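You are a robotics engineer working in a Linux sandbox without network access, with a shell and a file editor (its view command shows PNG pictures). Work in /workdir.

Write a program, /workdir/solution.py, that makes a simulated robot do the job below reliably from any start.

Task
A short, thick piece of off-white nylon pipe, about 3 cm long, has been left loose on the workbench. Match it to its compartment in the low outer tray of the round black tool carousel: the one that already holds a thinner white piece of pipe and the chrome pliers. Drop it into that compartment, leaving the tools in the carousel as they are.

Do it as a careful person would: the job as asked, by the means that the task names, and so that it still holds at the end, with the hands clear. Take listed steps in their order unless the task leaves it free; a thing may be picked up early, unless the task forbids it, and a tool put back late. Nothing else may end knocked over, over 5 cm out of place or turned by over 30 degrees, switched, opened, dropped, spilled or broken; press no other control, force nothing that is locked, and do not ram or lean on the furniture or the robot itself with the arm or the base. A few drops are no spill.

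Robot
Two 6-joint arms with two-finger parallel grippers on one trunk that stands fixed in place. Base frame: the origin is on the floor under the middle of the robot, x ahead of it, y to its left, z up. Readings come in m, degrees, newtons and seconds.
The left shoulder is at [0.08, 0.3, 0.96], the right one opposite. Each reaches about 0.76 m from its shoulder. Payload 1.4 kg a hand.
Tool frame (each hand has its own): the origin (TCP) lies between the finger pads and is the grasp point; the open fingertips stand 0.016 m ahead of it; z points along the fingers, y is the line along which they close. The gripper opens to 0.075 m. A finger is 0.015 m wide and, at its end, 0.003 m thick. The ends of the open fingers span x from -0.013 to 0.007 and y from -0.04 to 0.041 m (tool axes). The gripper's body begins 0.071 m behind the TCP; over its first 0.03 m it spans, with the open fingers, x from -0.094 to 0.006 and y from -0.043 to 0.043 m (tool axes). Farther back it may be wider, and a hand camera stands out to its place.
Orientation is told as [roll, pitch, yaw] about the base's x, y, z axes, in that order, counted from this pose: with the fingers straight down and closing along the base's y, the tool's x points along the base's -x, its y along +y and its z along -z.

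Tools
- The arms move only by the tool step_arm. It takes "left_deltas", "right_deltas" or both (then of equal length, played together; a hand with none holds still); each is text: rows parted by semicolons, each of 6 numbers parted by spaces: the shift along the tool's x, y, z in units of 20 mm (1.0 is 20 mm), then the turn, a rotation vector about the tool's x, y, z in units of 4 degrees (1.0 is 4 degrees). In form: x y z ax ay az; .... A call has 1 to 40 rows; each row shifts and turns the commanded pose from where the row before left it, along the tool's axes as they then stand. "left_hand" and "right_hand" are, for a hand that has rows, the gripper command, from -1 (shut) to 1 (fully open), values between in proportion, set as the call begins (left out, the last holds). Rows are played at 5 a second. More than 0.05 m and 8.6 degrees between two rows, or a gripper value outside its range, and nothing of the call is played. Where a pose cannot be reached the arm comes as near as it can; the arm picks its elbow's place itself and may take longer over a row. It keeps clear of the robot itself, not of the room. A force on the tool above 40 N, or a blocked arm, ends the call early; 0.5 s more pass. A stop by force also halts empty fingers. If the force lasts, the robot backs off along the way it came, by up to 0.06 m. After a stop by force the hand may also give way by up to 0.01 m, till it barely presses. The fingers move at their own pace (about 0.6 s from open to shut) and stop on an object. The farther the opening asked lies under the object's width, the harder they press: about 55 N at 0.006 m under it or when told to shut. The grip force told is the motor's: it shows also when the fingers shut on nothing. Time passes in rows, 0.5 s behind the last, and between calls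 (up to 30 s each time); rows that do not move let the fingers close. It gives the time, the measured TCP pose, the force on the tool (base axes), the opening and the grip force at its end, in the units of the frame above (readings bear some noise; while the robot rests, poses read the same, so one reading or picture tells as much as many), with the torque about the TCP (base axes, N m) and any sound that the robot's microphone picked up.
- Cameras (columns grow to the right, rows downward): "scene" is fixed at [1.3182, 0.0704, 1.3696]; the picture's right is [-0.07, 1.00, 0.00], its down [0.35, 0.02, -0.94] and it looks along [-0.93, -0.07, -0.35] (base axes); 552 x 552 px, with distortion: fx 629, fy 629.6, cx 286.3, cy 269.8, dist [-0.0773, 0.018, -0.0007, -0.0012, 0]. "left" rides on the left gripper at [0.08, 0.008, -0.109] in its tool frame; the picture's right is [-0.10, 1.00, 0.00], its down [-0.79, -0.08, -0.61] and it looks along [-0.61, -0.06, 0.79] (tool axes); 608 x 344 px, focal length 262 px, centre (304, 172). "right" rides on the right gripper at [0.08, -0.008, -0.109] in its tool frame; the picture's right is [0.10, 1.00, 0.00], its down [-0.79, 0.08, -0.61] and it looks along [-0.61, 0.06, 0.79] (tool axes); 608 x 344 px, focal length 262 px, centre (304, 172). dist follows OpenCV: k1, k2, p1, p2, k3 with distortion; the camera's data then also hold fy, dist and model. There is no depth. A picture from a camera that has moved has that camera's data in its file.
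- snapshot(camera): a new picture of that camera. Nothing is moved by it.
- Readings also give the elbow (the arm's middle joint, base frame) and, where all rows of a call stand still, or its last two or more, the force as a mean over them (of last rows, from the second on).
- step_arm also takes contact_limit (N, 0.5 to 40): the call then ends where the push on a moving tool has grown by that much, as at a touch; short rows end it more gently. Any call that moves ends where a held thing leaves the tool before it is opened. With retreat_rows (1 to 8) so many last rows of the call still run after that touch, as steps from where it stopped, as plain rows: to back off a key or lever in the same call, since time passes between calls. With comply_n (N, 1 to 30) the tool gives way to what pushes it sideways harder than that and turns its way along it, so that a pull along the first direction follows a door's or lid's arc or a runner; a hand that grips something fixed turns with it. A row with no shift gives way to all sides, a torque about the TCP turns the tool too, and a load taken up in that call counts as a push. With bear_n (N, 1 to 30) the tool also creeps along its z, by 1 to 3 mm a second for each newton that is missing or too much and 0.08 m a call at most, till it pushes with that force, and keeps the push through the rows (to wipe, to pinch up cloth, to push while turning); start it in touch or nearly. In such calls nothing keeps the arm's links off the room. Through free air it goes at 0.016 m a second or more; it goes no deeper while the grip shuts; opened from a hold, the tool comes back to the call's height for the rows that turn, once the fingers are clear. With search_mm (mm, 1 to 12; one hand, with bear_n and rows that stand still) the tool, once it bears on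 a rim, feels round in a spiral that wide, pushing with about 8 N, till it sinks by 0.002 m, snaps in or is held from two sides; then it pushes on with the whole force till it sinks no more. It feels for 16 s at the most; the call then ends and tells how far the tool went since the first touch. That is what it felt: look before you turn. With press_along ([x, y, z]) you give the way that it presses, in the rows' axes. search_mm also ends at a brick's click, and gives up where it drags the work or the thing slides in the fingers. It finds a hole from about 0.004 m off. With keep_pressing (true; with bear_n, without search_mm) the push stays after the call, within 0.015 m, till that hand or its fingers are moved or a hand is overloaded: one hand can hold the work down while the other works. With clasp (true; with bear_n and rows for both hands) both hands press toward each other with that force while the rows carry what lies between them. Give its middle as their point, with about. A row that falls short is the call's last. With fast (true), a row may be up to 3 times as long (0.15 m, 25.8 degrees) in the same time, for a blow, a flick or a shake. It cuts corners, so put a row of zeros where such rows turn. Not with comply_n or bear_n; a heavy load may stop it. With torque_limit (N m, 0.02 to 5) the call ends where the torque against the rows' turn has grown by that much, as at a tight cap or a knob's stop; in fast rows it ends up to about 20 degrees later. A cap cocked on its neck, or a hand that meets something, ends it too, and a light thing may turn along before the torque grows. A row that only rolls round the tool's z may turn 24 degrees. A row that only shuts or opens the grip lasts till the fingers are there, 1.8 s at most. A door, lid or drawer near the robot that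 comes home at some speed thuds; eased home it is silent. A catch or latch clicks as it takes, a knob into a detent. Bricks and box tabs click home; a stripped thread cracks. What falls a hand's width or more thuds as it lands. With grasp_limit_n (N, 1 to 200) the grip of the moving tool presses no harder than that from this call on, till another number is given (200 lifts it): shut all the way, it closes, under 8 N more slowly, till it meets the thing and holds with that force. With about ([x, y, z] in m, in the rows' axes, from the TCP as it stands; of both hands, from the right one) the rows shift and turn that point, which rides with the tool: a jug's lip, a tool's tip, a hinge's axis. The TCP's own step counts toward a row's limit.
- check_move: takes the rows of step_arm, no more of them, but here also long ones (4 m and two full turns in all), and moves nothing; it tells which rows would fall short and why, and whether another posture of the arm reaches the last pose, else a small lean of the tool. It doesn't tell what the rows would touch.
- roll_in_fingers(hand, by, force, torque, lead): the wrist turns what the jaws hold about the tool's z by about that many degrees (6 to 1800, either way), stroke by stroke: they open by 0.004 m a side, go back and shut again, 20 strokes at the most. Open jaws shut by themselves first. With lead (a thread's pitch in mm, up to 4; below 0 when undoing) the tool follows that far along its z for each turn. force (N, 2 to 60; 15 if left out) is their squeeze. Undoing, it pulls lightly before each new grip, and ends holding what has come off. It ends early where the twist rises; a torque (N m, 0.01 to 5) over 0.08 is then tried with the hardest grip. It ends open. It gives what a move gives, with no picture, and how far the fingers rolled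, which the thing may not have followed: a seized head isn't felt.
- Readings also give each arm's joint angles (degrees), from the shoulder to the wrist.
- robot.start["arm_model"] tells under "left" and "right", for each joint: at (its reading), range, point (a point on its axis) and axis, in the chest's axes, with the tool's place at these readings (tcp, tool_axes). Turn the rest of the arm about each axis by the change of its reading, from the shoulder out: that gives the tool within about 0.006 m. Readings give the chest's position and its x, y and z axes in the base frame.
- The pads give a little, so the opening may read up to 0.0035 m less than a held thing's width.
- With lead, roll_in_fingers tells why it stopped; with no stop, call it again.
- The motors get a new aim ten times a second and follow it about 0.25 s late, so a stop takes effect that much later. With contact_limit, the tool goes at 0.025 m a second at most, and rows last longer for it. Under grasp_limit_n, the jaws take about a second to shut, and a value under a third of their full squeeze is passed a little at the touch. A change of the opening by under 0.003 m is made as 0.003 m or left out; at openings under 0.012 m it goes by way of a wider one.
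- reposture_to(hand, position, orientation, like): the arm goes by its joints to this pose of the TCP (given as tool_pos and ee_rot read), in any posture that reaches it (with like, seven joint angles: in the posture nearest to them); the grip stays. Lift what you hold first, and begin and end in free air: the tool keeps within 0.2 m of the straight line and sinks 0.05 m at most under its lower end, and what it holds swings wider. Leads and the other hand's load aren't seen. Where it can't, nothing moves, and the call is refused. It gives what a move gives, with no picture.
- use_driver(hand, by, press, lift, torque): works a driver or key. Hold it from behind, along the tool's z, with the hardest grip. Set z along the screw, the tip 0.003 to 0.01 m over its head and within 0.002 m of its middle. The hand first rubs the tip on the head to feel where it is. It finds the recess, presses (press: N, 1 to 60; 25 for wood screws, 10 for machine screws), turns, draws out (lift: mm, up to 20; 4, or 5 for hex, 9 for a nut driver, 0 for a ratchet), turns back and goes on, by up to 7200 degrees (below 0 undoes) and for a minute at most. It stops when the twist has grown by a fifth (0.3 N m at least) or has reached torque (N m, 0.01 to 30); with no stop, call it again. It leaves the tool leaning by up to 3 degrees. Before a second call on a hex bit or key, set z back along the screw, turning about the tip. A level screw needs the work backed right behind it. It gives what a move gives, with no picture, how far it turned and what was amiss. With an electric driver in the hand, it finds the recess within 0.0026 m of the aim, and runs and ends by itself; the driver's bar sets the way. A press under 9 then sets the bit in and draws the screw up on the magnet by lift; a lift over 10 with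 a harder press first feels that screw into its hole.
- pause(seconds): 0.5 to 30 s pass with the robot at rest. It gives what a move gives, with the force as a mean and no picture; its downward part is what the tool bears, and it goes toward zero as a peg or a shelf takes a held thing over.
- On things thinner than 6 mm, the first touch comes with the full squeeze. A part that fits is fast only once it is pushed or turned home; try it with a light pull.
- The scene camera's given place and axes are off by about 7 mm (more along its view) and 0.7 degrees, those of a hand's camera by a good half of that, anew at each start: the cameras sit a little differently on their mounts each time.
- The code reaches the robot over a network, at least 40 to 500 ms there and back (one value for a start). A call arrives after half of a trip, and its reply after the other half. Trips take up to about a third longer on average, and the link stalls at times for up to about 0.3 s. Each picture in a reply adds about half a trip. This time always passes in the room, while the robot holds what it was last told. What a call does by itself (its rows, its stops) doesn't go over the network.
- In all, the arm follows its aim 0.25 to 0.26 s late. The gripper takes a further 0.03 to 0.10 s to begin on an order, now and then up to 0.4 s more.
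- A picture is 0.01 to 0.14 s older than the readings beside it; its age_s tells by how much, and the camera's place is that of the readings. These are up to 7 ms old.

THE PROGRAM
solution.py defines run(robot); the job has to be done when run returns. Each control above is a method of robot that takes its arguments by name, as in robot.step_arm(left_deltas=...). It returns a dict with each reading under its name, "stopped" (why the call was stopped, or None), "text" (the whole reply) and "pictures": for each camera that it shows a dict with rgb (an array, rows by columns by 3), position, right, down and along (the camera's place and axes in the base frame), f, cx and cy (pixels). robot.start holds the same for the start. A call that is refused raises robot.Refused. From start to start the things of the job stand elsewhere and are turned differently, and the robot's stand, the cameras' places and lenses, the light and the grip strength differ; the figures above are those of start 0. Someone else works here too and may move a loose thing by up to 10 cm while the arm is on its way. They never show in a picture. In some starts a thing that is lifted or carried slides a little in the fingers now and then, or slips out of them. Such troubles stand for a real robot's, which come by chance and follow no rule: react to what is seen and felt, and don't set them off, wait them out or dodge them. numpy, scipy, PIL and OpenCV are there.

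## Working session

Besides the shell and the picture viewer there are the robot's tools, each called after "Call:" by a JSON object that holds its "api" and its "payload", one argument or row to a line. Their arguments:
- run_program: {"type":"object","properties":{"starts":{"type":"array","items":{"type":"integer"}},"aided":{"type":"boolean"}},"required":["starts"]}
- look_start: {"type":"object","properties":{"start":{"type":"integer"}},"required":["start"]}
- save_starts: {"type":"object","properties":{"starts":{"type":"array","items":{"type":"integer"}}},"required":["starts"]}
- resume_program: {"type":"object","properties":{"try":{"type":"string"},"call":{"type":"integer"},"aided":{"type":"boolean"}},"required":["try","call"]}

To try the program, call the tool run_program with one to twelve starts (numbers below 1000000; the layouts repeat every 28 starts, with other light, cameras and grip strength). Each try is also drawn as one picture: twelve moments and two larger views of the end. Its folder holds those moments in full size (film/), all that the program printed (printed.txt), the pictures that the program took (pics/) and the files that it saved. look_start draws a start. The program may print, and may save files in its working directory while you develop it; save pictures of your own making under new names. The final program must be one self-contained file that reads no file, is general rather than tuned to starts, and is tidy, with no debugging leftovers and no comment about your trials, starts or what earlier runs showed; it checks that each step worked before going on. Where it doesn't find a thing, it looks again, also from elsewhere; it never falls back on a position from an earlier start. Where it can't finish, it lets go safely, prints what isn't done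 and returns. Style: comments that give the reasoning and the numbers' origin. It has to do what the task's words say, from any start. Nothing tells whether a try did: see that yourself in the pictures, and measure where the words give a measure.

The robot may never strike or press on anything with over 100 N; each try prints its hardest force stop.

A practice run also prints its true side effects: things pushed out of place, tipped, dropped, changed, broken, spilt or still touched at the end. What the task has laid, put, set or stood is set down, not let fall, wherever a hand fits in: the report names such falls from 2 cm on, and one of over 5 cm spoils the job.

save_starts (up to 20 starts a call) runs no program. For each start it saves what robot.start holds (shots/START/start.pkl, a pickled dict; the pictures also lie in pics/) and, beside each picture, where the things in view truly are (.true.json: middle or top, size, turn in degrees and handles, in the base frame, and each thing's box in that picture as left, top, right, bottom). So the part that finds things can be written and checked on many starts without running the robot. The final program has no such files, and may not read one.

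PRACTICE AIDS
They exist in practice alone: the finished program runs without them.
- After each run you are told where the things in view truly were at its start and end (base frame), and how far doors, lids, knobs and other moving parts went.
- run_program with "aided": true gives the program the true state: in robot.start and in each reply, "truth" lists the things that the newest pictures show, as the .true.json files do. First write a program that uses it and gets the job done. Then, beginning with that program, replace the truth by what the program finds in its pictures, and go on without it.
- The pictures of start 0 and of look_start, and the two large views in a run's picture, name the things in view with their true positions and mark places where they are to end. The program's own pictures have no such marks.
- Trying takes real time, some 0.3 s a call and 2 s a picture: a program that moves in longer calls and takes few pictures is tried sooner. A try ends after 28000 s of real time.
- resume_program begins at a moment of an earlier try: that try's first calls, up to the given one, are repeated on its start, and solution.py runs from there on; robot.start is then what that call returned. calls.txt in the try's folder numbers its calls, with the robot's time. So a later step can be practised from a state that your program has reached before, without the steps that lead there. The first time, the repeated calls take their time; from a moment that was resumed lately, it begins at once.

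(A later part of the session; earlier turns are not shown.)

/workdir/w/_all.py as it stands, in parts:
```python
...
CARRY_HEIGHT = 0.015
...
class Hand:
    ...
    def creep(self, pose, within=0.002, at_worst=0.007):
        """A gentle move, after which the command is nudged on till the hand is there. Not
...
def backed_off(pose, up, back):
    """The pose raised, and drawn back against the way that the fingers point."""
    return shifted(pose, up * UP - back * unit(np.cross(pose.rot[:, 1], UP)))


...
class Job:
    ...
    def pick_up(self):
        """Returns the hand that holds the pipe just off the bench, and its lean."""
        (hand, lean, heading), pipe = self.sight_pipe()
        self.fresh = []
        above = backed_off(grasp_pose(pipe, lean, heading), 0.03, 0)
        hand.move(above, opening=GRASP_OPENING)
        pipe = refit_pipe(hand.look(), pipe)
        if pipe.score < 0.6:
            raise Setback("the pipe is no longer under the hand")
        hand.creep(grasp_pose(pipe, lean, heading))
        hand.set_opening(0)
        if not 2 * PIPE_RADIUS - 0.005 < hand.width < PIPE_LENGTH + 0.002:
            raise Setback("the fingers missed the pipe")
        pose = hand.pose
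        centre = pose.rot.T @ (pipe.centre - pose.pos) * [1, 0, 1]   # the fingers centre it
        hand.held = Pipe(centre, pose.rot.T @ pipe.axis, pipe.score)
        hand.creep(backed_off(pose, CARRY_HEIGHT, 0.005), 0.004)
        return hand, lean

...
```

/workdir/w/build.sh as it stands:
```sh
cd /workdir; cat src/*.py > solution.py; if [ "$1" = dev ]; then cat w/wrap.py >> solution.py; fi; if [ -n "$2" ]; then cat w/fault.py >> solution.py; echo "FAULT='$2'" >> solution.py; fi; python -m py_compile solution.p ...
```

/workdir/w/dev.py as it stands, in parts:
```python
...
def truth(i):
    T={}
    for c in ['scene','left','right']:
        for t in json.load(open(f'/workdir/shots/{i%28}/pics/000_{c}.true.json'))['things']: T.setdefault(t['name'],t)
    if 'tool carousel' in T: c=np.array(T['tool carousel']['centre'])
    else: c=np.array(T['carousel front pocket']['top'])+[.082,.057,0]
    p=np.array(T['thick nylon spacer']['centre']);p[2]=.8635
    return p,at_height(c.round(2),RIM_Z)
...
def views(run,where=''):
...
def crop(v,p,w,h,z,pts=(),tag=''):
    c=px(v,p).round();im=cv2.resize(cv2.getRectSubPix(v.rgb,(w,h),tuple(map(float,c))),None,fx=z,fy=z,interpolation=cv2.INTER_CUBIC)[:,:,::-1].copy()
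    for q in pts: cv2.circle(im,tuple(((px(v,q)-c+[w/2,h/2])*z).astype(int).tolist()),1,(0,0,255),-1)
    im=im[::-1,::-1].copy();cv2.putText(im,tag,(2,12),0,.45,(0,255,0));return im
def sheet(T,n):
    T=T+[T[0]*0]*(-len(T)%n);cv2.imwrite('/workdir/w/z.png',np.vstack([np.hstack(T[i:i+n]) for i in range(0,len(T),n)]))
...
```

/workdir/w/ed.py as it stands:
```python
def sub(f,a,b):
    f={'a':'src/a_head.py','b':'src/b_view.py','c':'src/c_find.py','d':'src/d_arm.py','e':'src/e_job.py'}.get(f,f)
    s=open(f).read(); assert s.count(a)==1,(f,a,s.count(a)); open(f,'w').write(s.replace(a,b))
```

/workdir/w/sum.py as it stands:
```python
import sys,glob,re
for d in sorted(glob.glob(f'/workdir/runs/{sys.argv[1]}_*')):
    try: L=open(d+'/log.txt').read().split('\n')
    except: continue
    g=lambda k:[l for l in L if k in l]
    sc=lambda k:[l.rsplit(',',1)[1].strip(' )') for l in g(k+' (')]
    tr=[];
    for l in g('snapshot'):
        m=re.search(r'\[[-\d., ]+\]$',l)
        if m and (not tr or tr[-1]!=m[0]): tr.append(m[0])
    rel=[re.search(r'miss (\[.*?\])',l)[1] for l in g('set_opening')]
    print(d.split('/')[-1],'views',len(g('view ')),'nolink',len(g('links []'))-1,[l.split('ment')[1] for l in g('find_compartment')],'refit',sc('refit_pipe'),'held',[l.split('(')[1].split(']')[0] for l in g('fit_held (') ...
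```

Call:
{"api": "run_program", "payload": {
  "starts": [0,4,25,15],
  "aided": true
}}

```text
start 0: the program ran to its end; ended at 140 s after 73 calls; force stops 0; side effects: none; picture: runs/011_start0/film.png
truly, at the start (base frame, m): thick nylon spacer middle [0.608, 0.103, 0.863], turned 41.0 degrees; deck hatch plate middle [0.75, -0.36, 0.853], turned -90.0 degrees; chrome flat-nose pliers middle [0.663, -0.056, 0.939], turned -87.0 degrees; tray power lead middle [0.762, 0.305, 0.921], turned to 0.0 degrees (shut 0.0, open -25.0); steel probe middle [0.685, -0.074, 0.947], turned 117.0 degrees; flat precision screwdriver middle [0.747, -0.126, 0.96], turned 115.0 degrees; notched glue spreader middle [0.717, 0.066, 0.899], turned -163.0 degrees; round file middle [0.702, -0.055, 0.993], turned 115.0 degrees; wedge gauge middle [0.669, -0.003, 0.882], turned -65.0 degrees; steel parts dish middle [0.75, -0.53, 0.871], turned -90.0 degrees; mini tube cutter middle [0.742, 0.042, 0.875], turned -65.0 degrees; tool carousel middle [0.75, -0.05, 0.894], turned to 0.0 degrees (shut 0.0, open 360.0); flux brush middle [0.728, 0.034, 0.969], turned 115.0 degrees; wooden dowel middle [0.735, 0.025, 0.962], turned 114.0 degrees; small steel hex key middle [0.809, 0.167, 0.866], turned -54.0 degrees; medium steel hex key middle [0.813, 0.166, 0.867], turned -54.0 degrees
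truly, at the end (base frame, m): thick nylon spacer middle [0.674, -0.118, 0.871], turned -48.0 degrees; vice screw bar middle [0.355, -0.62, 0.896], turned to 0.0 degrees (shut 0.0, open 200.0); vice jaw middle [0.43, -0.62, 0.92], slid to 0.0 (shut 0.0, open 0.08); tray power lead middle [0.762, 0.305, 0.921], turned to 0.0 degrees (shut 0.0, open -25.0)
truly, parts that move: tray power lead turns from 0 (shut) to -25 (open) degrees: 0 at the start, 0 to 0 on the way, 0 at the end; tool carousel turns from 0 (shut) to 360 (open) degrees: 0 at the start, 0 to 0 on the way, 0 at the end; flat-nose pliers handle turns from 0 (shut) to 28 (open) degrees: -0 at the start, -0 to -0 on the way, -0 at the end; vice screw bar turns from 0 (shut) to 200 (open) degrees: 0 at the start, 0 to 0 on the way, 0 at the end; vice jaw slides from 0 (shut) to 80 (open) mm: 0 at the start, 0 to 0 on the way, 0 at the end
Trying again: the pipe slipped out of the fingers.
Trying again: the right hand does not get to its place.
Done: the thick pipe is in the compartment with the thin pipe and the pliers.

start 4: the program ran to its end; ended at 148 s after 60 calls; force stops 0; side effects: none; picture: runs/011_start4/film.png
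truly, at the start (base frame, m): thick nylon spacer middle [0.506, 0.059, 0.863], turned 65.0 degrees; carousel front pocket top [0.668, -0.057, 0.863], turned -145.0 degrees; thin nylon spacer middle [0.643, -0.034, 0.875], turned -90.0 degrees; wedge gauge middle [0.669, 0.047, 0.882], turned -65.0 degrees; tray power lead middle [0.762, 0.355, 0.921], turned to 0.0 degrees (shut 0.0, open -25.0); steel parts dish middle [0.75, -0.48, 0.871], turned -90.0 degrees; chrome flat-nose pliers middle [0.663, -0.006, 0.939], turned -87.0 degrees; steel probe middle [0.685, -0.024, 0.947], turned 117.0 degrees; flux brush middle [0.728, 0.084, 0.969], turned 115.0 degrees; flat-nose pliers handle middle [0.671, -0.006, 0.937], turned to -0.0 degrees (shut 0.0, open 28.0); wooden dowel middle [0.735, 0.075, 0.962], turned 114.0 degrees; flat precision screwdriver middle [0.747, -0.076, 0.96], turned 115.0 degrees; rudder servo wheel middle [0.808, 0.393, 0.954], turned to 0.0 degrees (shut 0.0, open 45.0); detail brush middle [0.732, 0.046, 0.997], turned 115.0 degrees; small steel hex key middle [0.809, 0.217, 0.866], turned -54.0 degrees; round file middle [0.702, -0.005, 0.993], turned 115.0 degrees
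truly, at the end (base frame, m): thick nylon spacer middle [0.675, -0.065, 0.876], turned 117.0 degrees; carousel front pocket top [0.668, -0.057, 0.863], turned -145.0 degrees; vice screw bar middle [0.355, -0.57, 0.896], turned to 0.0 degrees (shut 0.0, open 200.0); vice jaw middle [0.43, -0.57, 0.92], slid to 0.0 (shut 0.0, open 0.08); tray power lead middle [0.762, 0.355, 0.921], turned to 0.0 degrees (shut 0.0, open -25.0)
truly, parts that move: tray power lead turns from 0 (shut) to -25 (open) degrees: 0 at the start, 0 to 0 on the way, 0 at the end; flat-nose pliers handle turns from 0 (shut) to 28 (open) degrees: -0 at the start, -0 to -0 on the way, -0 at the end; rudder servo wheel turns from 0 (shut) to 45 (open) degrees: 0 at the start, 0 to 0 on the way, 0 at the end; tool carousel turns from 0 (shut) to 360 (open) degrees: 0 at the start, 0 to 0 on the way, 0 at the end; vice jaw slides from 0 (shut) to 80 (open) mm: 0 at the start, 0 to 0 on the way, 0 at the end; vice screw bar turns from 0 (shut) to 200 (open) degrees: 0 at the start, 0 to 0 on the way, 0 at the end
Trying again: the pipe is no longer under the hand.
Trying again: the pipe slipped out of the fingers.
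Done: the thick pipe is in the compartment with the thin pipe and the pliers.

start 25: the program ran to its end; ended at 152 s after 63 calls; force stops 0; side effects: none; picture: runs/011_start25/film.png
truly, at the start (base frame, m): thick nylon spacer middle [0.552, 0.071, 0.863], turned -42.0 degrees; carousel front pocket top [0.568, -0.107, 0.863], turned -145.0 degrees; thin nylon spacer middle [0.543, -0.084, 0.875], turned -90.0 degrees; deck hatch plate middle [0.65, -0.36, 0.853], turned -90.0 degrees; steel probe middle [0.585, -0.074, 0.947], turned 117.0 degrees; chrome flat-nose pliers middle [0.563, -0.056, 0.939], turned -87.0 degrees; flat-nose pliers handle middle [0.571, -0.056, 0.937], turned to -0.0 degrees (shut 0.0, open 28.0); flat precision screwdriver middle [0.647, -0.126, 0.96], turned 115.0 degrees; notched glue spreader middle [0.617, 0.066, 0.899], turned -163.0 degrees; round file middle [0.602, -0.055, 0.993], turned 115.0 degrees; vice jaw middle [0.33, -0.62, 0.92], slid to 0.0 (shut 0.0, open 0.08); steel parts dish middle [0.65, -0.53, 0.871], turned -90.0 degrees; wedge gauge middle [0.569, -0.003, 0.882], turned -65.0 degrees; small steel hex key middle [0.709, 0.167, 0.866], turned -54.0 degrees; vice screw bar middle [0.255, -0.62, 0.896], turned to 0.0 degrees (shut 0.0, open 200.0); mini tube cutter middle [0.642, 0.042, 0.875], turned -65.0 degrees
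truly, at the end (base frame, m): thick nylon spacer middle [0.574, -0.117, 0.876], turned -47.0 degrees; carousel front pocket top [0.568, -0.107, 0.863], turned -145.0 degrees; vice jaw middle [0.33, -0.62, 0.92], slid to 0.0 (shut 0.0, open 0.08); vice screw bar middle [0.255, -0.62, 0.896], turned to 0.0 degrees (shut 0.0, open 200.0); deck hatch plate middle [0.65, -0.36, 0.853], turned -90.0 degrees; steel parts dish middle [0.65, -0.53, 0.871], turned -90.0 degrees; thin nylon spacer middle [0.543, -0.084, 0.875], turned -90.0 degrees; steel probe middle [0.585, -0.074, 0.947], turned 117.0 degrees; chrome flat-nose pliers middle [0.563, -0.056, 0.939], turned -87.0 degrees; flat-nose pliers handle middle [0.571, -0.056, 0.937], turned to -0.0 degrees (shut 0.0, open 28.0); flat precision screwdriver middle [0.647, -0.126, 0.96], turned 115.0 degrees; round file middle [0.602, -0.055, 0.993], turned 115.0 degrees; submarine drive tray middle [0.743, 0.412, 0.912], turned -90.0 degrees; notched glue spreader middle [0.617, 0.066, 0.899], turned -163.0 degrees
truly, parts that move: flat-nose pliers handle turns from 0 (shut) to 28 (open) degrees: -0 at the start, -0 to -0 on the way, -0 at the end; vice jaw slides from 0 (shut) to 80 (open) mm: 0 at the start, 0 to 0 on the way, 0 at the end; vice screw bar turns from 0 (shut) to 200 (open) degrees: 0 at the start, 0 to 0 on the way, 0 at the end; tray power lead turns from 0 (shut) to -25 (open) degrees: 0 at the start, 0 to 0 on the way, 0 at the end; tool carousel turns from 0 (shut) to 360 (open) degrees: 0 at the start, 0 to 0 on the way, 0 at the end; rudder servo wheel turns from 0 (shut) to 45 (open) degrees: 0 at the start, 0 to 0 on the way, 0 at the end; plane servo wheel turns from 0 (shut) to 45 (open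) degrees: -0 at the start, -0 to -0 on the way, -0 at the end
Trying again: the pipe slipped out of the fingers.
Done: the thick pipe is in the compartment with the thin pipe and the pliers.

start 15: the program ran to its end; ended at 125 s after 57 calls; force stops 0; side effects: none; picture: runs/011_start15/film.png
truly, at the start (base frame, m): thick nylon spacer middle [0.57, -0.046, 0.863], turned 116.0 degrees; carousel front pocket top [0.668, -0.157, 0.863], turned -145.0 degrees; thin nylon spacer middle [0.643, -0.134, 0.875], turned -90.0 degrees; chrome flat-nose pliers middle [0.663, -0.106, 0.939], turned -87.0 degrees; flat-nose pliers handle middle [0.671, -0.106, 0.937], turned to -0.0 degrees (shut 0.0, open 28.0); steel probe middle [0.685, -0.124, 0.947], turned 117.0 degrees; tray power lead middle [0.762, 0.255, 0.921], turned to 0.0 degrees (shut 0.0, open -25.0); wedge gauge middle [0.669, -0.053, 0.882], turned -65.0 degrees; round file middle [0.702, -0.105, 0.993], turned 115.0 degrees; flat precision screwdriver middle [0.747, -0.176, 0.96], turned 115.0 degrees; tool carousel middle [0.75, -0.1, 0.894], turned to 0.0 degrees (shut 0.0, open 360.0); rudder servo wheel middle [0.808, 0.293, 0.954], turned to 0.0 degrees (shut 0.0, open 45.0); hull end cap middle [0.735, 0.55, 0.858], turned -90.0 degrees; detail brush middle [0.732, -0.054, 0.997], turned 115.0 degrees; cross precision screwdriver middle [0.805, -0.153, 0.96], turned 116.0 degrees; plane servo wheel middle [0.832, 0.307, 0.953], turned to -0.0 degrees (shut 0.0, open 45.0)
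truly, at the end (base frame, m): thick nylon spacer middle [0.68, -0.166, 0.871], turned 140.0 degrees; carousel front pocket top [0.668, -0.157, 0.863], turned -145.0 degrees; vice screw bar middle [0.355, -0.67, 0.896], turned to 0.0 degrees (shut 0.0, open 200.0); vice jaw middle [0.43, -0.67, 0.92], slid to 0.0 (shut 0.0, open 0.08); thin nylon spacer middle [0.643, -0.134, 0.875], turned -90.0 degrees; chrome flat-nose pliers middle [0.663, -0.106, 0.939], turned -87.0 degrees; steel probe middle [0.686, -0.124, 0.947], turned 117.0 degrees; flat-nose pliers handle middle [0.671, -0.106, 0.937], turned to -0.0 degrees (shut 0.0, open 28.0)
truly, parts that move: flat-nose pliers handle turns from 0 (shut) to 28 (open) degrees: -0 at the start, -0 to -0 on the way, -0 at the end; tray power lead turns from 0 (shut) to -25 (open) degrees: 0 at the start, 0 to 0 on the way, 0 at the end; tool carousel turns from 0 (shut) to 360 (open) degrees: 0 at the start, 0 to 0 on the way, 0 at the end; rudder servo wheel turns from 0 (shut) to 45 (open) degrees: 0 at the start, 0 to 0 on the way, 0 at the end; plane servo wheel turns from 0 (shut) to 45 (open) degrees: -0 at the start, -0 to -0 on the way, -0 at the end; vice screw bar turns from 0 (shut) to 200 (open) degrees: 0 at the start, 0 to 0 on the way, 0 at the end; vice jaw slides from 0 (shut) to 80 (open) mm: 0 at the start, 0 to 0 on the way, 0 at the end
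Trying again: the pipe slipped out of the fingers.
Done: the thick pipe is in the compartment with the thin pipe and the pliers.
```

```bash
cd /workdir && python w/sum.py 011; sed -n '/drop/,$p' runs/011_start0/log.txt | grep -v " view " | cut -c1-190; sed -n '/drop/,$p' runs/011_start15/log.txt | grep -v " view " | cut -c1-190; cat > w/q.py <<'E'
exec(open('w/dev.py').read())
T=[]
for run in('011_start0','011_start15'):
  for v in views(run)[-8:]:
    if v.truth: T.append(crop(v,np.array(v.truth['centre']),100,80,3,tag=f"{run} {v.n} {v.truth['tilt']}"))
sheet(T,4)
E
python w/q.py
```

```text
011_start0 views 21 nolink 0 [' [179.5, 198.0, 183.5]'] refit ['0.9', '0.8', '0.8'] held ['[3.6, -0.0, 15.5'] ['1.04'] tray ['1.0'] miss [-0.5, 0.6, 0.4] [-4.3, -3.1, -1.8] [-4.2, -3.0, -1.7] [-1.3, 0.3, -2.8] [-1.1, -0.4, 0.5] [-0.9, -1.7, -0.9] [-0.3, -0.3, -1.1] | [0.608, 0.103, 0.863] [0.591, 0.085, 0.858] [0.536, 0.027, 0.858] [0.629, -0.16, 0.904] [0.674, -0.118, 0.871]
011_start15 views 19 nolink 0 [' [180.0, 197.5, 182.5]'] refit ['0.9', '0.81'] held ['[5.5, -0.0, 14.5'] ['0.91'] tray ['1.0'] miss [0.5, -0.6, 1.0] [-4.7, -2.4, -1.0] [-4.9, -2.6, 1.5] [-0.2, 0.3, -1.1] [-1.4, -0.1, -1.0] | [0.57, -0.046, 0.863] [0.606, 0.024, 0.863] [0.585, 0.009, 0.858] [0.631, -0.215, 0.907] [0.68, -0.166, 0.871]
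011_start25 views 21 nolink 1 [' [179.5, 197.0, 186.0]'] refit ['0.99', '0.92', '0.9'] held ['[5.5, -0.0, 16.8'] ['1.18'] tray ['1.0'] miss [-0.5, 1.0, -1.1] [-1.4, 1.5, -0.8] [1.8, -3.5, 7.6] [-0.3, 0.2, 0.0] [0.4, 0.6, -0.2] [-1.5, -0.7, -1.6] [-1.7, -0.4, -1.3] | [0.552, 0.071, 0.863] [0.543, 0.071, 0.863] [0.43, -0.049, 0.863] [0.53, -0.158, 0.913] [0.574, -0.117, 0.876]
011_start4 views 23 nolink 1 [' [179.0, 198.0, 184.0]'] refit ['0.0', '0.91', '0.94'] held ['[6.7, 0.0, 16.4'] ['0.77'] tray ['1.0'] miss [-0.3, -0.5, -0.1] [-0.9, -0.7, 2.6] [-1.1, -0.5, 2.6] [-1.1, 0.7, -1.0] [-1.1, 0.4, -2.3] | [0.506, 0.059, 0.863] [0.454, -0.019, 0.863] [0.443, -0.03, 0.863] [0.632, -0.106, 0.915] [0.675, -0.065, 0.876]
27 49.8 r pick/drop/set_opening 6 tip [600.0, 98.0, 877.6] miss [-4.3, -3.1, -1.8] F [-2.3, -1.5, -1.7] w 0.0349  
28 51.8 r pick/drop/set_opening 6 tip [600.1, 98.1, 877.7] miss [-4.2, -3.0, -1.7] F [-1.2, -0.1, -0.9] w 0.0  
29 54.1 r clear_hands/withdraw 8 tip [597.1, 97.2, 896.4] miss [-0.6, 0.8, -6.3] F [4.5, 4.0, -1.6] w 0.0  
30 56.1 r clear_hands/withdraw 7 tip [543.2, 57.4, 938.0] miss [-0.5, 0.8, -4.7] F [5.6, 3.9, 1.1] w 0.0  
31 58.1 r pick/pick_up/search/look_at/travel 4 tip [551.5, 70.2, 929.6] miss [0.3, -0.4, 2.4] F [-7.6, -6.2, -2.3] w 0.0749  
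32 snapshot {'camera': 'right'} pick/pick_up/search/look_at [0.591, 0.085, 0.858]
      find_pipes [([592.7, 86.7, 858.0], [0.6, 0.8, 0.0], 0.97), ([592.6, 87.0, 858.0], [0.6, 0.8, 0.0], 0.96), ([873.5, 114.1, 858.0], [0.99, -0.14, 0.0], 0.57)]
33 61.4 r pick/pick_up/hover_over/travel 6 tip [572.7, 63.5, 914.8] miss [-1.1, 0.1, -4.2] F [5.5, 3.3, 0.9] w 0.0749  
34 snapshot {'camera': 'right'} pick/pick_up/hover_over [0.591, 0.085, 0.858]
      find_pipes [([594.5, 88.6, 858.0], [0.66, 0.75, 0.0], 0.84), ([843.0, 135.6, 858.0], [0.83, 0.56, 0.0], 0.67)]
35 64.6 r pick/pick_up 5 tip [594.5, 88.5, 885.9] miss [0.0, -0.1, 1.9] F [-6.7, -4.6, -0.7] w 0.05  
36 snapshot {'camera': 'right'} pick/pick_up [0.591, 0.085, 0.858]
      refit_pipe ([593.0, 88.6, 858.0], [0.6, 0.8, 0.0], 0.8)
37 67.5 r pick/pick_up/creep/creep 9 tip [593.6, 87.5, 857.4] miss [0.6, -1.1, 3.4] F [1.0, 0.2, 1.6] w 0.05  
38 68.9 r pick/pick_up/creep/creep 4 tip [592.3, 87.8, 853.2] miss [-0.7, -0.8, -0.8] F [-1.0, -0.8, 1.3] w 0.05  
39 70.9 r pick/pick_up/set_opening 6 tip [591.7, 88.9, 851.2] miss [-1.3, 0.3, -2.8] F [-7.6, -5.1, 0.5] w 0.0148  
40 73.2 r pick/pick_up/creep/creep 6 tip [586.9, 83.3, 857.8] miss [-1.6, -1.7, -8.4] F [6.2, 3.8, -1.3] w 0.0148  
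41 74.6 r pick/pick_up/creep/creep 4 tip [584.2, 81.7, 858.3] miss [-4.4, -3.3, -7.9] F [1.9, 1.6, -1.4] w 0.0148  
42 76.0 r pick/pick_up/creep/creep 4 tip [583.3, 81.2, 863.4] miss [-5.2, -3.8, -2.8] F [0.8, -0.1, -2.7] w 0.0148  
43 78.8 r clear_hands/withdraw 11 tip [580.3, 79.9, 899.7] miss [-1.2, 1.0, -3.7] F [-1.7, -1.3, -2.6] w 0.0148  
44 80.5 r clear_hands/withdraw 6 tip [538.5, 26.9, 923.6] miss [-0.8, 0.1, -4.8] F [6.0, 3.9, 0.8] w 0.0148  
45 82.1 r clear_hands/set_down/travel 5 tip [536.1, 26.3, 867.7] miss [-1.8, 0.0, 0.0] F [-0.4, -0.1, 2.3] w 0.0148  
46 83.9 r clear_hands/set_down/creep/creep 6 tip [536.5, 25.8, 853.9] miss [-1.5, -0.5, 1.2] F [-0.1, -1.0, 2.2] w 0.0148  
47 85.9 r clear_hands/set_down/release/set_opening 6 tip [536.9, 25.9, 853.2] miss [-1.1, -0.4, 0.5] F [0.6, -0.1, 2.5] w 0.0284  
48 88.6 r clear_hands/withdraw 8 tip [533.8, 24.1, 874.5] miss [-1.2, 0.5, -3.7] F [0.6, 1.0, -2.9] w 0.0284  
49 90.6 r clear_hands/withdraw 7 tip [492.2, -28.3, 915.5] miss [-0.7, 0.2, -2.7] F [3.4, 2.8, 0.4] w 0.0284  
50 93.0 r pick/pick_up/search/look_at/travel 8 tip [493.6, 4.5, 955.7] miss [-0.4, -0.5, 1.9] F [-5.9, -4.4, -2.9] w 0.0745  
51 snapshot {'camera': 'right'} pick/pick_up/search/look_at [0.536, 0.027, 0.858]
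      find_pipes [([537.1, 27.4, 858.0], [0.6, 0.8, 0.0], 0.96)]
52 97.3 r pick/pick_up/hover_over/travel 9 tip [518.4, 2.6, 915.8] miss [-1.3, -0.4, -3.2] F [4.5, 3.1, -0.4] w 0.0745  
53 snapshot {'camera': 'right'} pick/pick_up/hover_over [0.536, 0.027, 0.858]
      find_pipes [([539.0, 29.0, 858.0], [0.66, 0.75, 0.0], 0.85)]
54 100.4 r pick/pick_up 5 tip [538.3, 27.9, 885.7] miss [-0.7, -1.2, 1.7] F [-4.6, -3.5, -0.7] w 0.0497  
55 snapshot {'camera': 'right'} pick/pick_up [0.536, 0.027, 0.858]
      refit_pipe ([538.5, 29.5, 858.0], [0.6, 0.8, 0.0], 0.8)
56 103.5 r pick/pick_up/creep/creep 9 tip [537.9, 27.7, 855.3] miss [-0.6, -1.9, 1.3] F [0.1, -0.3, 1.4] w 0.0497  
57 105.5 r pick/pick_up/set_opening 6 tip [537.6, 27.8, 853.1] miss [-0.9, -1.7, -0.9] F [-3.9, -2.8, 1.3] w 0.0148  
58 107.7 r pick/pick_up/creep/creep 6 tip [533.0, 22.2, 862.5] miss [-1.7, -1.6, -5.6] F [2.4, 1.8, -1.2] w 0.0148  
59 109.0 r pick/pick_up/creep/creep 4 tip [532.2, 21.5, 865.3] miss [-2.4, -2.3, -2.8] F [0.9, 0.9, -2.3] w 0.0148  
60 112.2 r deliver/travel 13 tip [624.4, -164.8, 872.9] miss [0.2, -0.5, 1.0] F [-0.9, -0.2, 0.3] w 0.0148  
61 115.1 r deliver/creep/creep 9 tip [631.2, -159.7, 899.2] miss [-0.4, -2.2, -5.6] F [-0.6, -0.7, -1.4] w 0.0148  
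62 116.4 r deliver/creep/creep 4 tip [630.3, -157.1, 900.9] miss [-1.2, 0.3, -3.8] F [0.4, -0.3, -2.4] w 0.0148  
63 snapshot {'camera': 'right'} deliver [0.629, -0.16, 0.904]
      fit_rim [751.5, -47.0, 888.8]
      fit_held ([3.6, -0.0, 15.5], [-0.64, -0.02, 0.76], 1.04)
64 118.2 r deliver/creep/creep 4 tip [634.0, -157.0, 906.4] miss [1.9, -0.2, -0.3] F [0.2, 0.5, -3.0] w 0.0148  
65 122.0 r deliver/creep/creep 14 tip [675.8, -116.1, 908.9] miss [-0.4, 0.1, 2.2] F [-7.4, -1.9, 0.1] w 0.0144  
66 124.2 r deliver/creep/creep 8 tip [675.8, -116.9, 885.3] miss [-0.4, -0.7, 3.0] F [-0.3, 0.1, 1.9] w 0.0144  
67 125.6 r deliver/creep/creep 4 tip [676.0, -116.7, 883.1] miss [-0.2, -0.4, 0.8] F [0.0, -0.3, 3.1] w 0.0144  
68 127.6 r deliver/release/set_opening 6 tip [676.0, -116.5, 881.2] miss [-0.3, -0.3, -1.1] F [-3.5, -0.8, 0.9] w 0.0284  
69 130.4 r clear_hands/withdraw 8 tip [672.7, -119.3, 901.9] miss [-1.1, -0.8, -4.3] F [0.9, 0.8, -2.2] w 0.0284  
70 132.2 r clear_hands/withdraw 6 tip [623.3, -163.0, 941.5] miss [-1.1, 0.8, -4.7] F [6.1, 1.3, 0.4] w 0.0284  
71 134.3 r is_delivered/look_at/travel 5 tip [618.4, -159.9, 976.7] miss [-1.0, -0.8, -0.2] F [-6.1, -1.0, -2.7] w 0.0749  
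72 snapshot {'camera': 'right'} is_delivered/look_at [0.674, -0.118, 0.871]
      pipe_in_tray ([678.9, -112.7, 879.0], [0.0, 0.0, 1.0], 1.0)
73 139.7 r park/travel 21 tip [328.6, -380.2, 1009.7] miss [-1.4, -0.2, -0.3] F [1.8, 0.9, 2.7] w 0.0749  
      cpu 22.187341132
27 57.3 r pick/drop/set_opening 6 tip [596.6, 19.4, 879.0] miss [-4.7, -2.4, -1.0] F [0.9, 0.0, -2.5] w 0.0346  
28 59.7 r pick/drop/set_opening 6 tip [596.4, 19.2, 881.5] miss [-4.9, -2.6, 1.5] F [-0.8, -0.4, -1.1] w 0.0  
29 62.2 r clear_hands/withdraw 8 tip [593.6, 16.9, 899.1] miss [-0.2, -0.8, -7.3] F [0.4, 1.1, -2.0] w 0.0  
30 64.4 r clear_hands/withdraw 7 tip [536.1, -16.3, 941.8] miss [-0.2, 0.3, -4.6] F [5.4, 1.8, 0.1] w 0.0  
31 66.4 r pick/pick_up/search/look_at/travel 5 tip [547.4, -1.8, 934.4] miss [-0.3, 0.6, 1.5] F [-1.1, -1.4, -0.2] w 0.0749  
32 snapshot {'camera': 'right'} pick/pick_up/search/look_at [0.585, 0.009, 0.858]
      find_pipes [([585.4, 10.3, 858.0], [0.8, 0.6, 0.0], 0.98)]
33 70.4 r pick/pick_up/hover_over/travel 6 tip [561.1, -5.7, 914.7] miss [0.1, 1.4, -4.3] F [4.5, 3.7, 0.0] w 0.0749  
34 snapshot {'camera': 'right'} pick/pick_up/hover_over [0.585, 0.009, 0.858]
      find_pipes [([587.7, 11.7, 858.0], [0.79, 0.62, 0.0], 0.89)]
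35 74.3 r pick/pick_up 5 tip [586.8, 11.8, 885.4] miss [-0.8, 0.1, 1.4] F [-4.7, -3.4, 1.2] w 0.0499  
36 snapshot {'camera': 'right'} pick/pick_up [0.585, 0.009, 0.858]
      refit_pipe ([586.2, 11.2, 858.0], [0.79, 0.62, 0.0], 0.81)
37 78.1 r pick/pick_up/creep/creep 9 tip [586.0, 11.7, 854.5] miss [-0.1, 0.5, 0.5] F [0.5, -0.2, 2.7] w 0.0499  
38 80.7 r pick/pick_up/set_opening 6 tip [586.0, 11.5, 852.9] miss [-0.2, 0.3, -1.1] F [-1.3, -1.2, 0.9] w 0.0146  
39 83.0 r pick/pick_up/creep/creep 6 tip [580.7, 8.3, 861.2] miss [-1.2, -0.3, -6.7] F [3.5, 2.0, -0.6] w 0.0146  
40 84.7 r pick/pick_up/creep/creep 4 tip [579.3, 7.1, 863.2] miss [-2.6, -1.5, -4.7] F [1.5, 0.9, -0.8] w 0.0146  
41 86.3 r pick/pick_up/creep/creep 4 tip [577.8, 6.6, 864.2] miss [-4.1, -2.0, -3.7] F [1.4, -0.4, -2.3] w 0.0146  
42 90.8 r deliver/travel 18 tip [623.8, -213.1, 873.2] miss [-1.6, 1.6, 1.3] F [-6.4, -0.2, -0.1] w 0.0146  
43 93.9 r deliver/creep/creep 9 tip [631.7, -208.7, 902.5] miss [-1.0, -0.7, -2.1] F [-3.3, -0.9, -2.1] w 0.0146  
44 snapshot {'camera': 'right'} deliver [0.631, -0.215, 0.907]
      fit_rim [749.2, -96.5, 888.8]
      fit_held ([5.5, -0.0, 14.5], [-0.64, 0.04, 0.77], 0.91)
45 96.5 r deliver/creep/creep 4 tip [630.8, -206.9, 903.3] miss [-1.9, -0.3, -4.3] F [-0.3, -0.3, -2.5] w 0.0146  
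46 98.2 r deliver/creep/creep 4 tip [631.4, -206.0, 906.7] miss [-1.3, 0.6, -0.9] F [1.6, -1.1, -1.7] w 0.0146  
47 102.4 r deliver/creep/creep 15 tip [677.0, -165.8, 908.5] miss [0.4, -0.1, 0.9] F [-6.8, -0.7, -1.4] w 0.0146  
48 105.0 r deliver/creep/creep 8 tip [675.5, -165.9, 878.2] miss [-1.1, -0.3, -2.8] F [1.1, 0.2, 1.8] w 0.0146  
49 106.6 r deliver/creep/creep 4 tip [675.3, -165.7, 878.1] miss [-1.2, -0.1, -2.8] F [-2.2, -0.5, -0.2] w 0.0146  
50 108.4 r deliver/creep/creep 4 tip [675.1, -165.6, 878.1] miss [-1.4, 0.0, -2.9] F [-4.8, -0.3, -0.4] w 0.0146  
51 110.0 r deliver/creep/creep 4 tip [675.1, -165.5, 879.9] miss [-1.5, 0.2, -1.1] F [-3.6, -0.9, -0.2] w 0.0146  
52 112.3 r deliver/release/set_opening 6 tip [675.2, -165.8, 880.0] miss [-1.4, -0.1, -1.0] F [-3.7, -1.1, -0.3] w 0.0286  
53 115.1 r clear_hands/withdraw 8 tip [672.4, -167.2, 899.0] miss [-0.5, 0.6, -6.0] F [1.3, 0.1, -2.4] w 0.0286  
54 117.3 r clear_hands/withdraw 7 tip [623.6, -212.7, 940.7] miss [-0.3, 0.8, -4.3] F [5.9, 1.0, 0.0] w 0.0286  
55 119.7 r is_delivered/look_at/travel 5 tip [614.9, -212.1, 978.9] miss [-1.0, 1.5, 1.2] F [-7.1, -0.2, -3.4] w 0.0749  
56 snapshot {'camera': 'right'} is_delivered/look_at [0.68, -0.166, 0.871]
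      pipe_in_tray ([668.1, -172.2, 890.0], [0.0, 0.0, 1.0], 1.0)
57 125.3 r park/travel 19 tip [329.2, -378.7, 1008.2] miss [-0.8, 1.3, -1.8] F [2.1, -0.6, 1.6] w 0.0749  
      cpu 18.987100243999997
```

View /workdir/w/z.png

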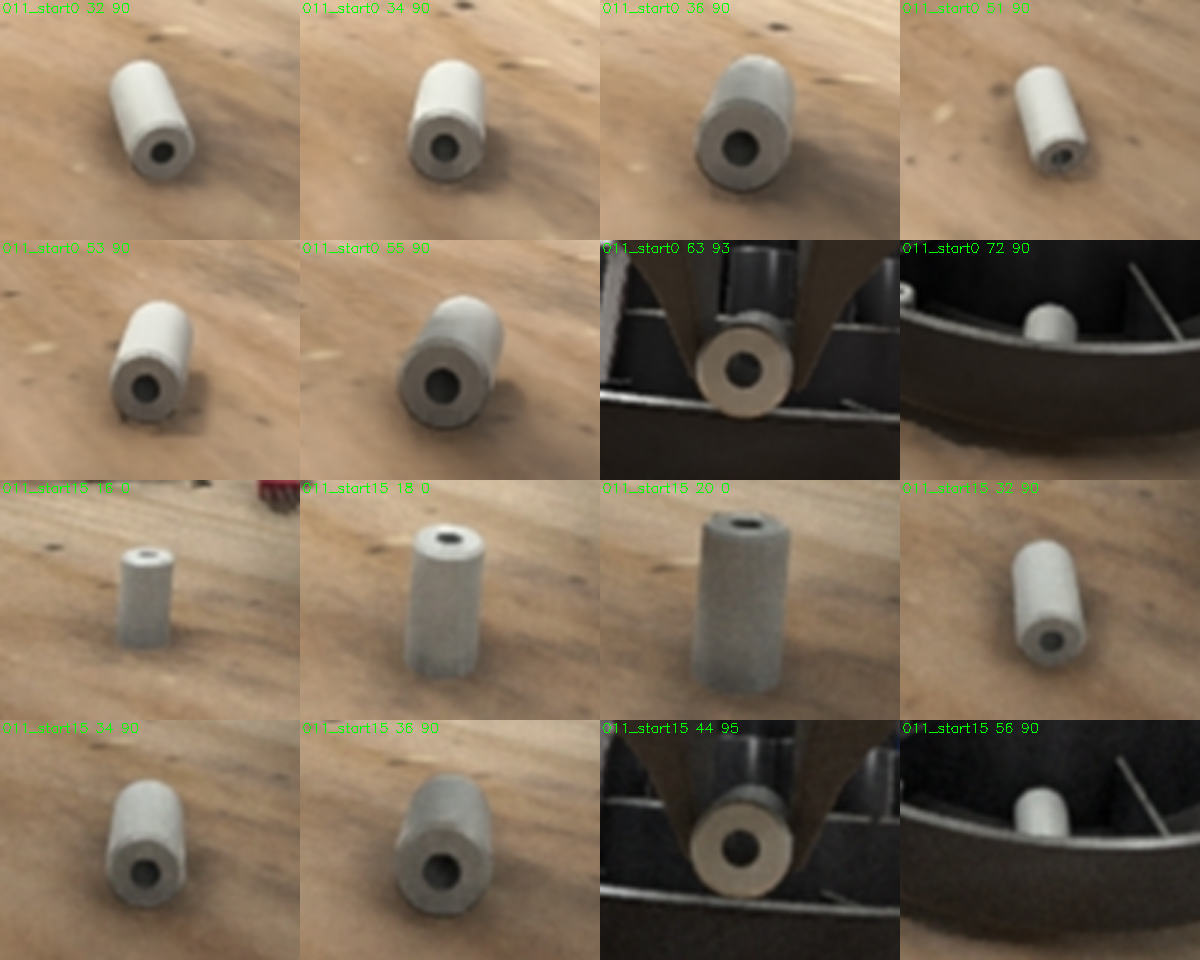

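```bash
cd /workdir && python - <<'E'
exec(open('w/ed.py').read())
sub('e','hand.creep(backed_off(pose, CARRY_HEIGHT, 0.005), 0.004)','hand.creep(backed_off(pose, CARRY_HEIGHT + 0.003, 0.005), within=0.007, at_worst=0.015)')
E
sh w/build.sh dev rim
```

```text
1331 solution.py
```

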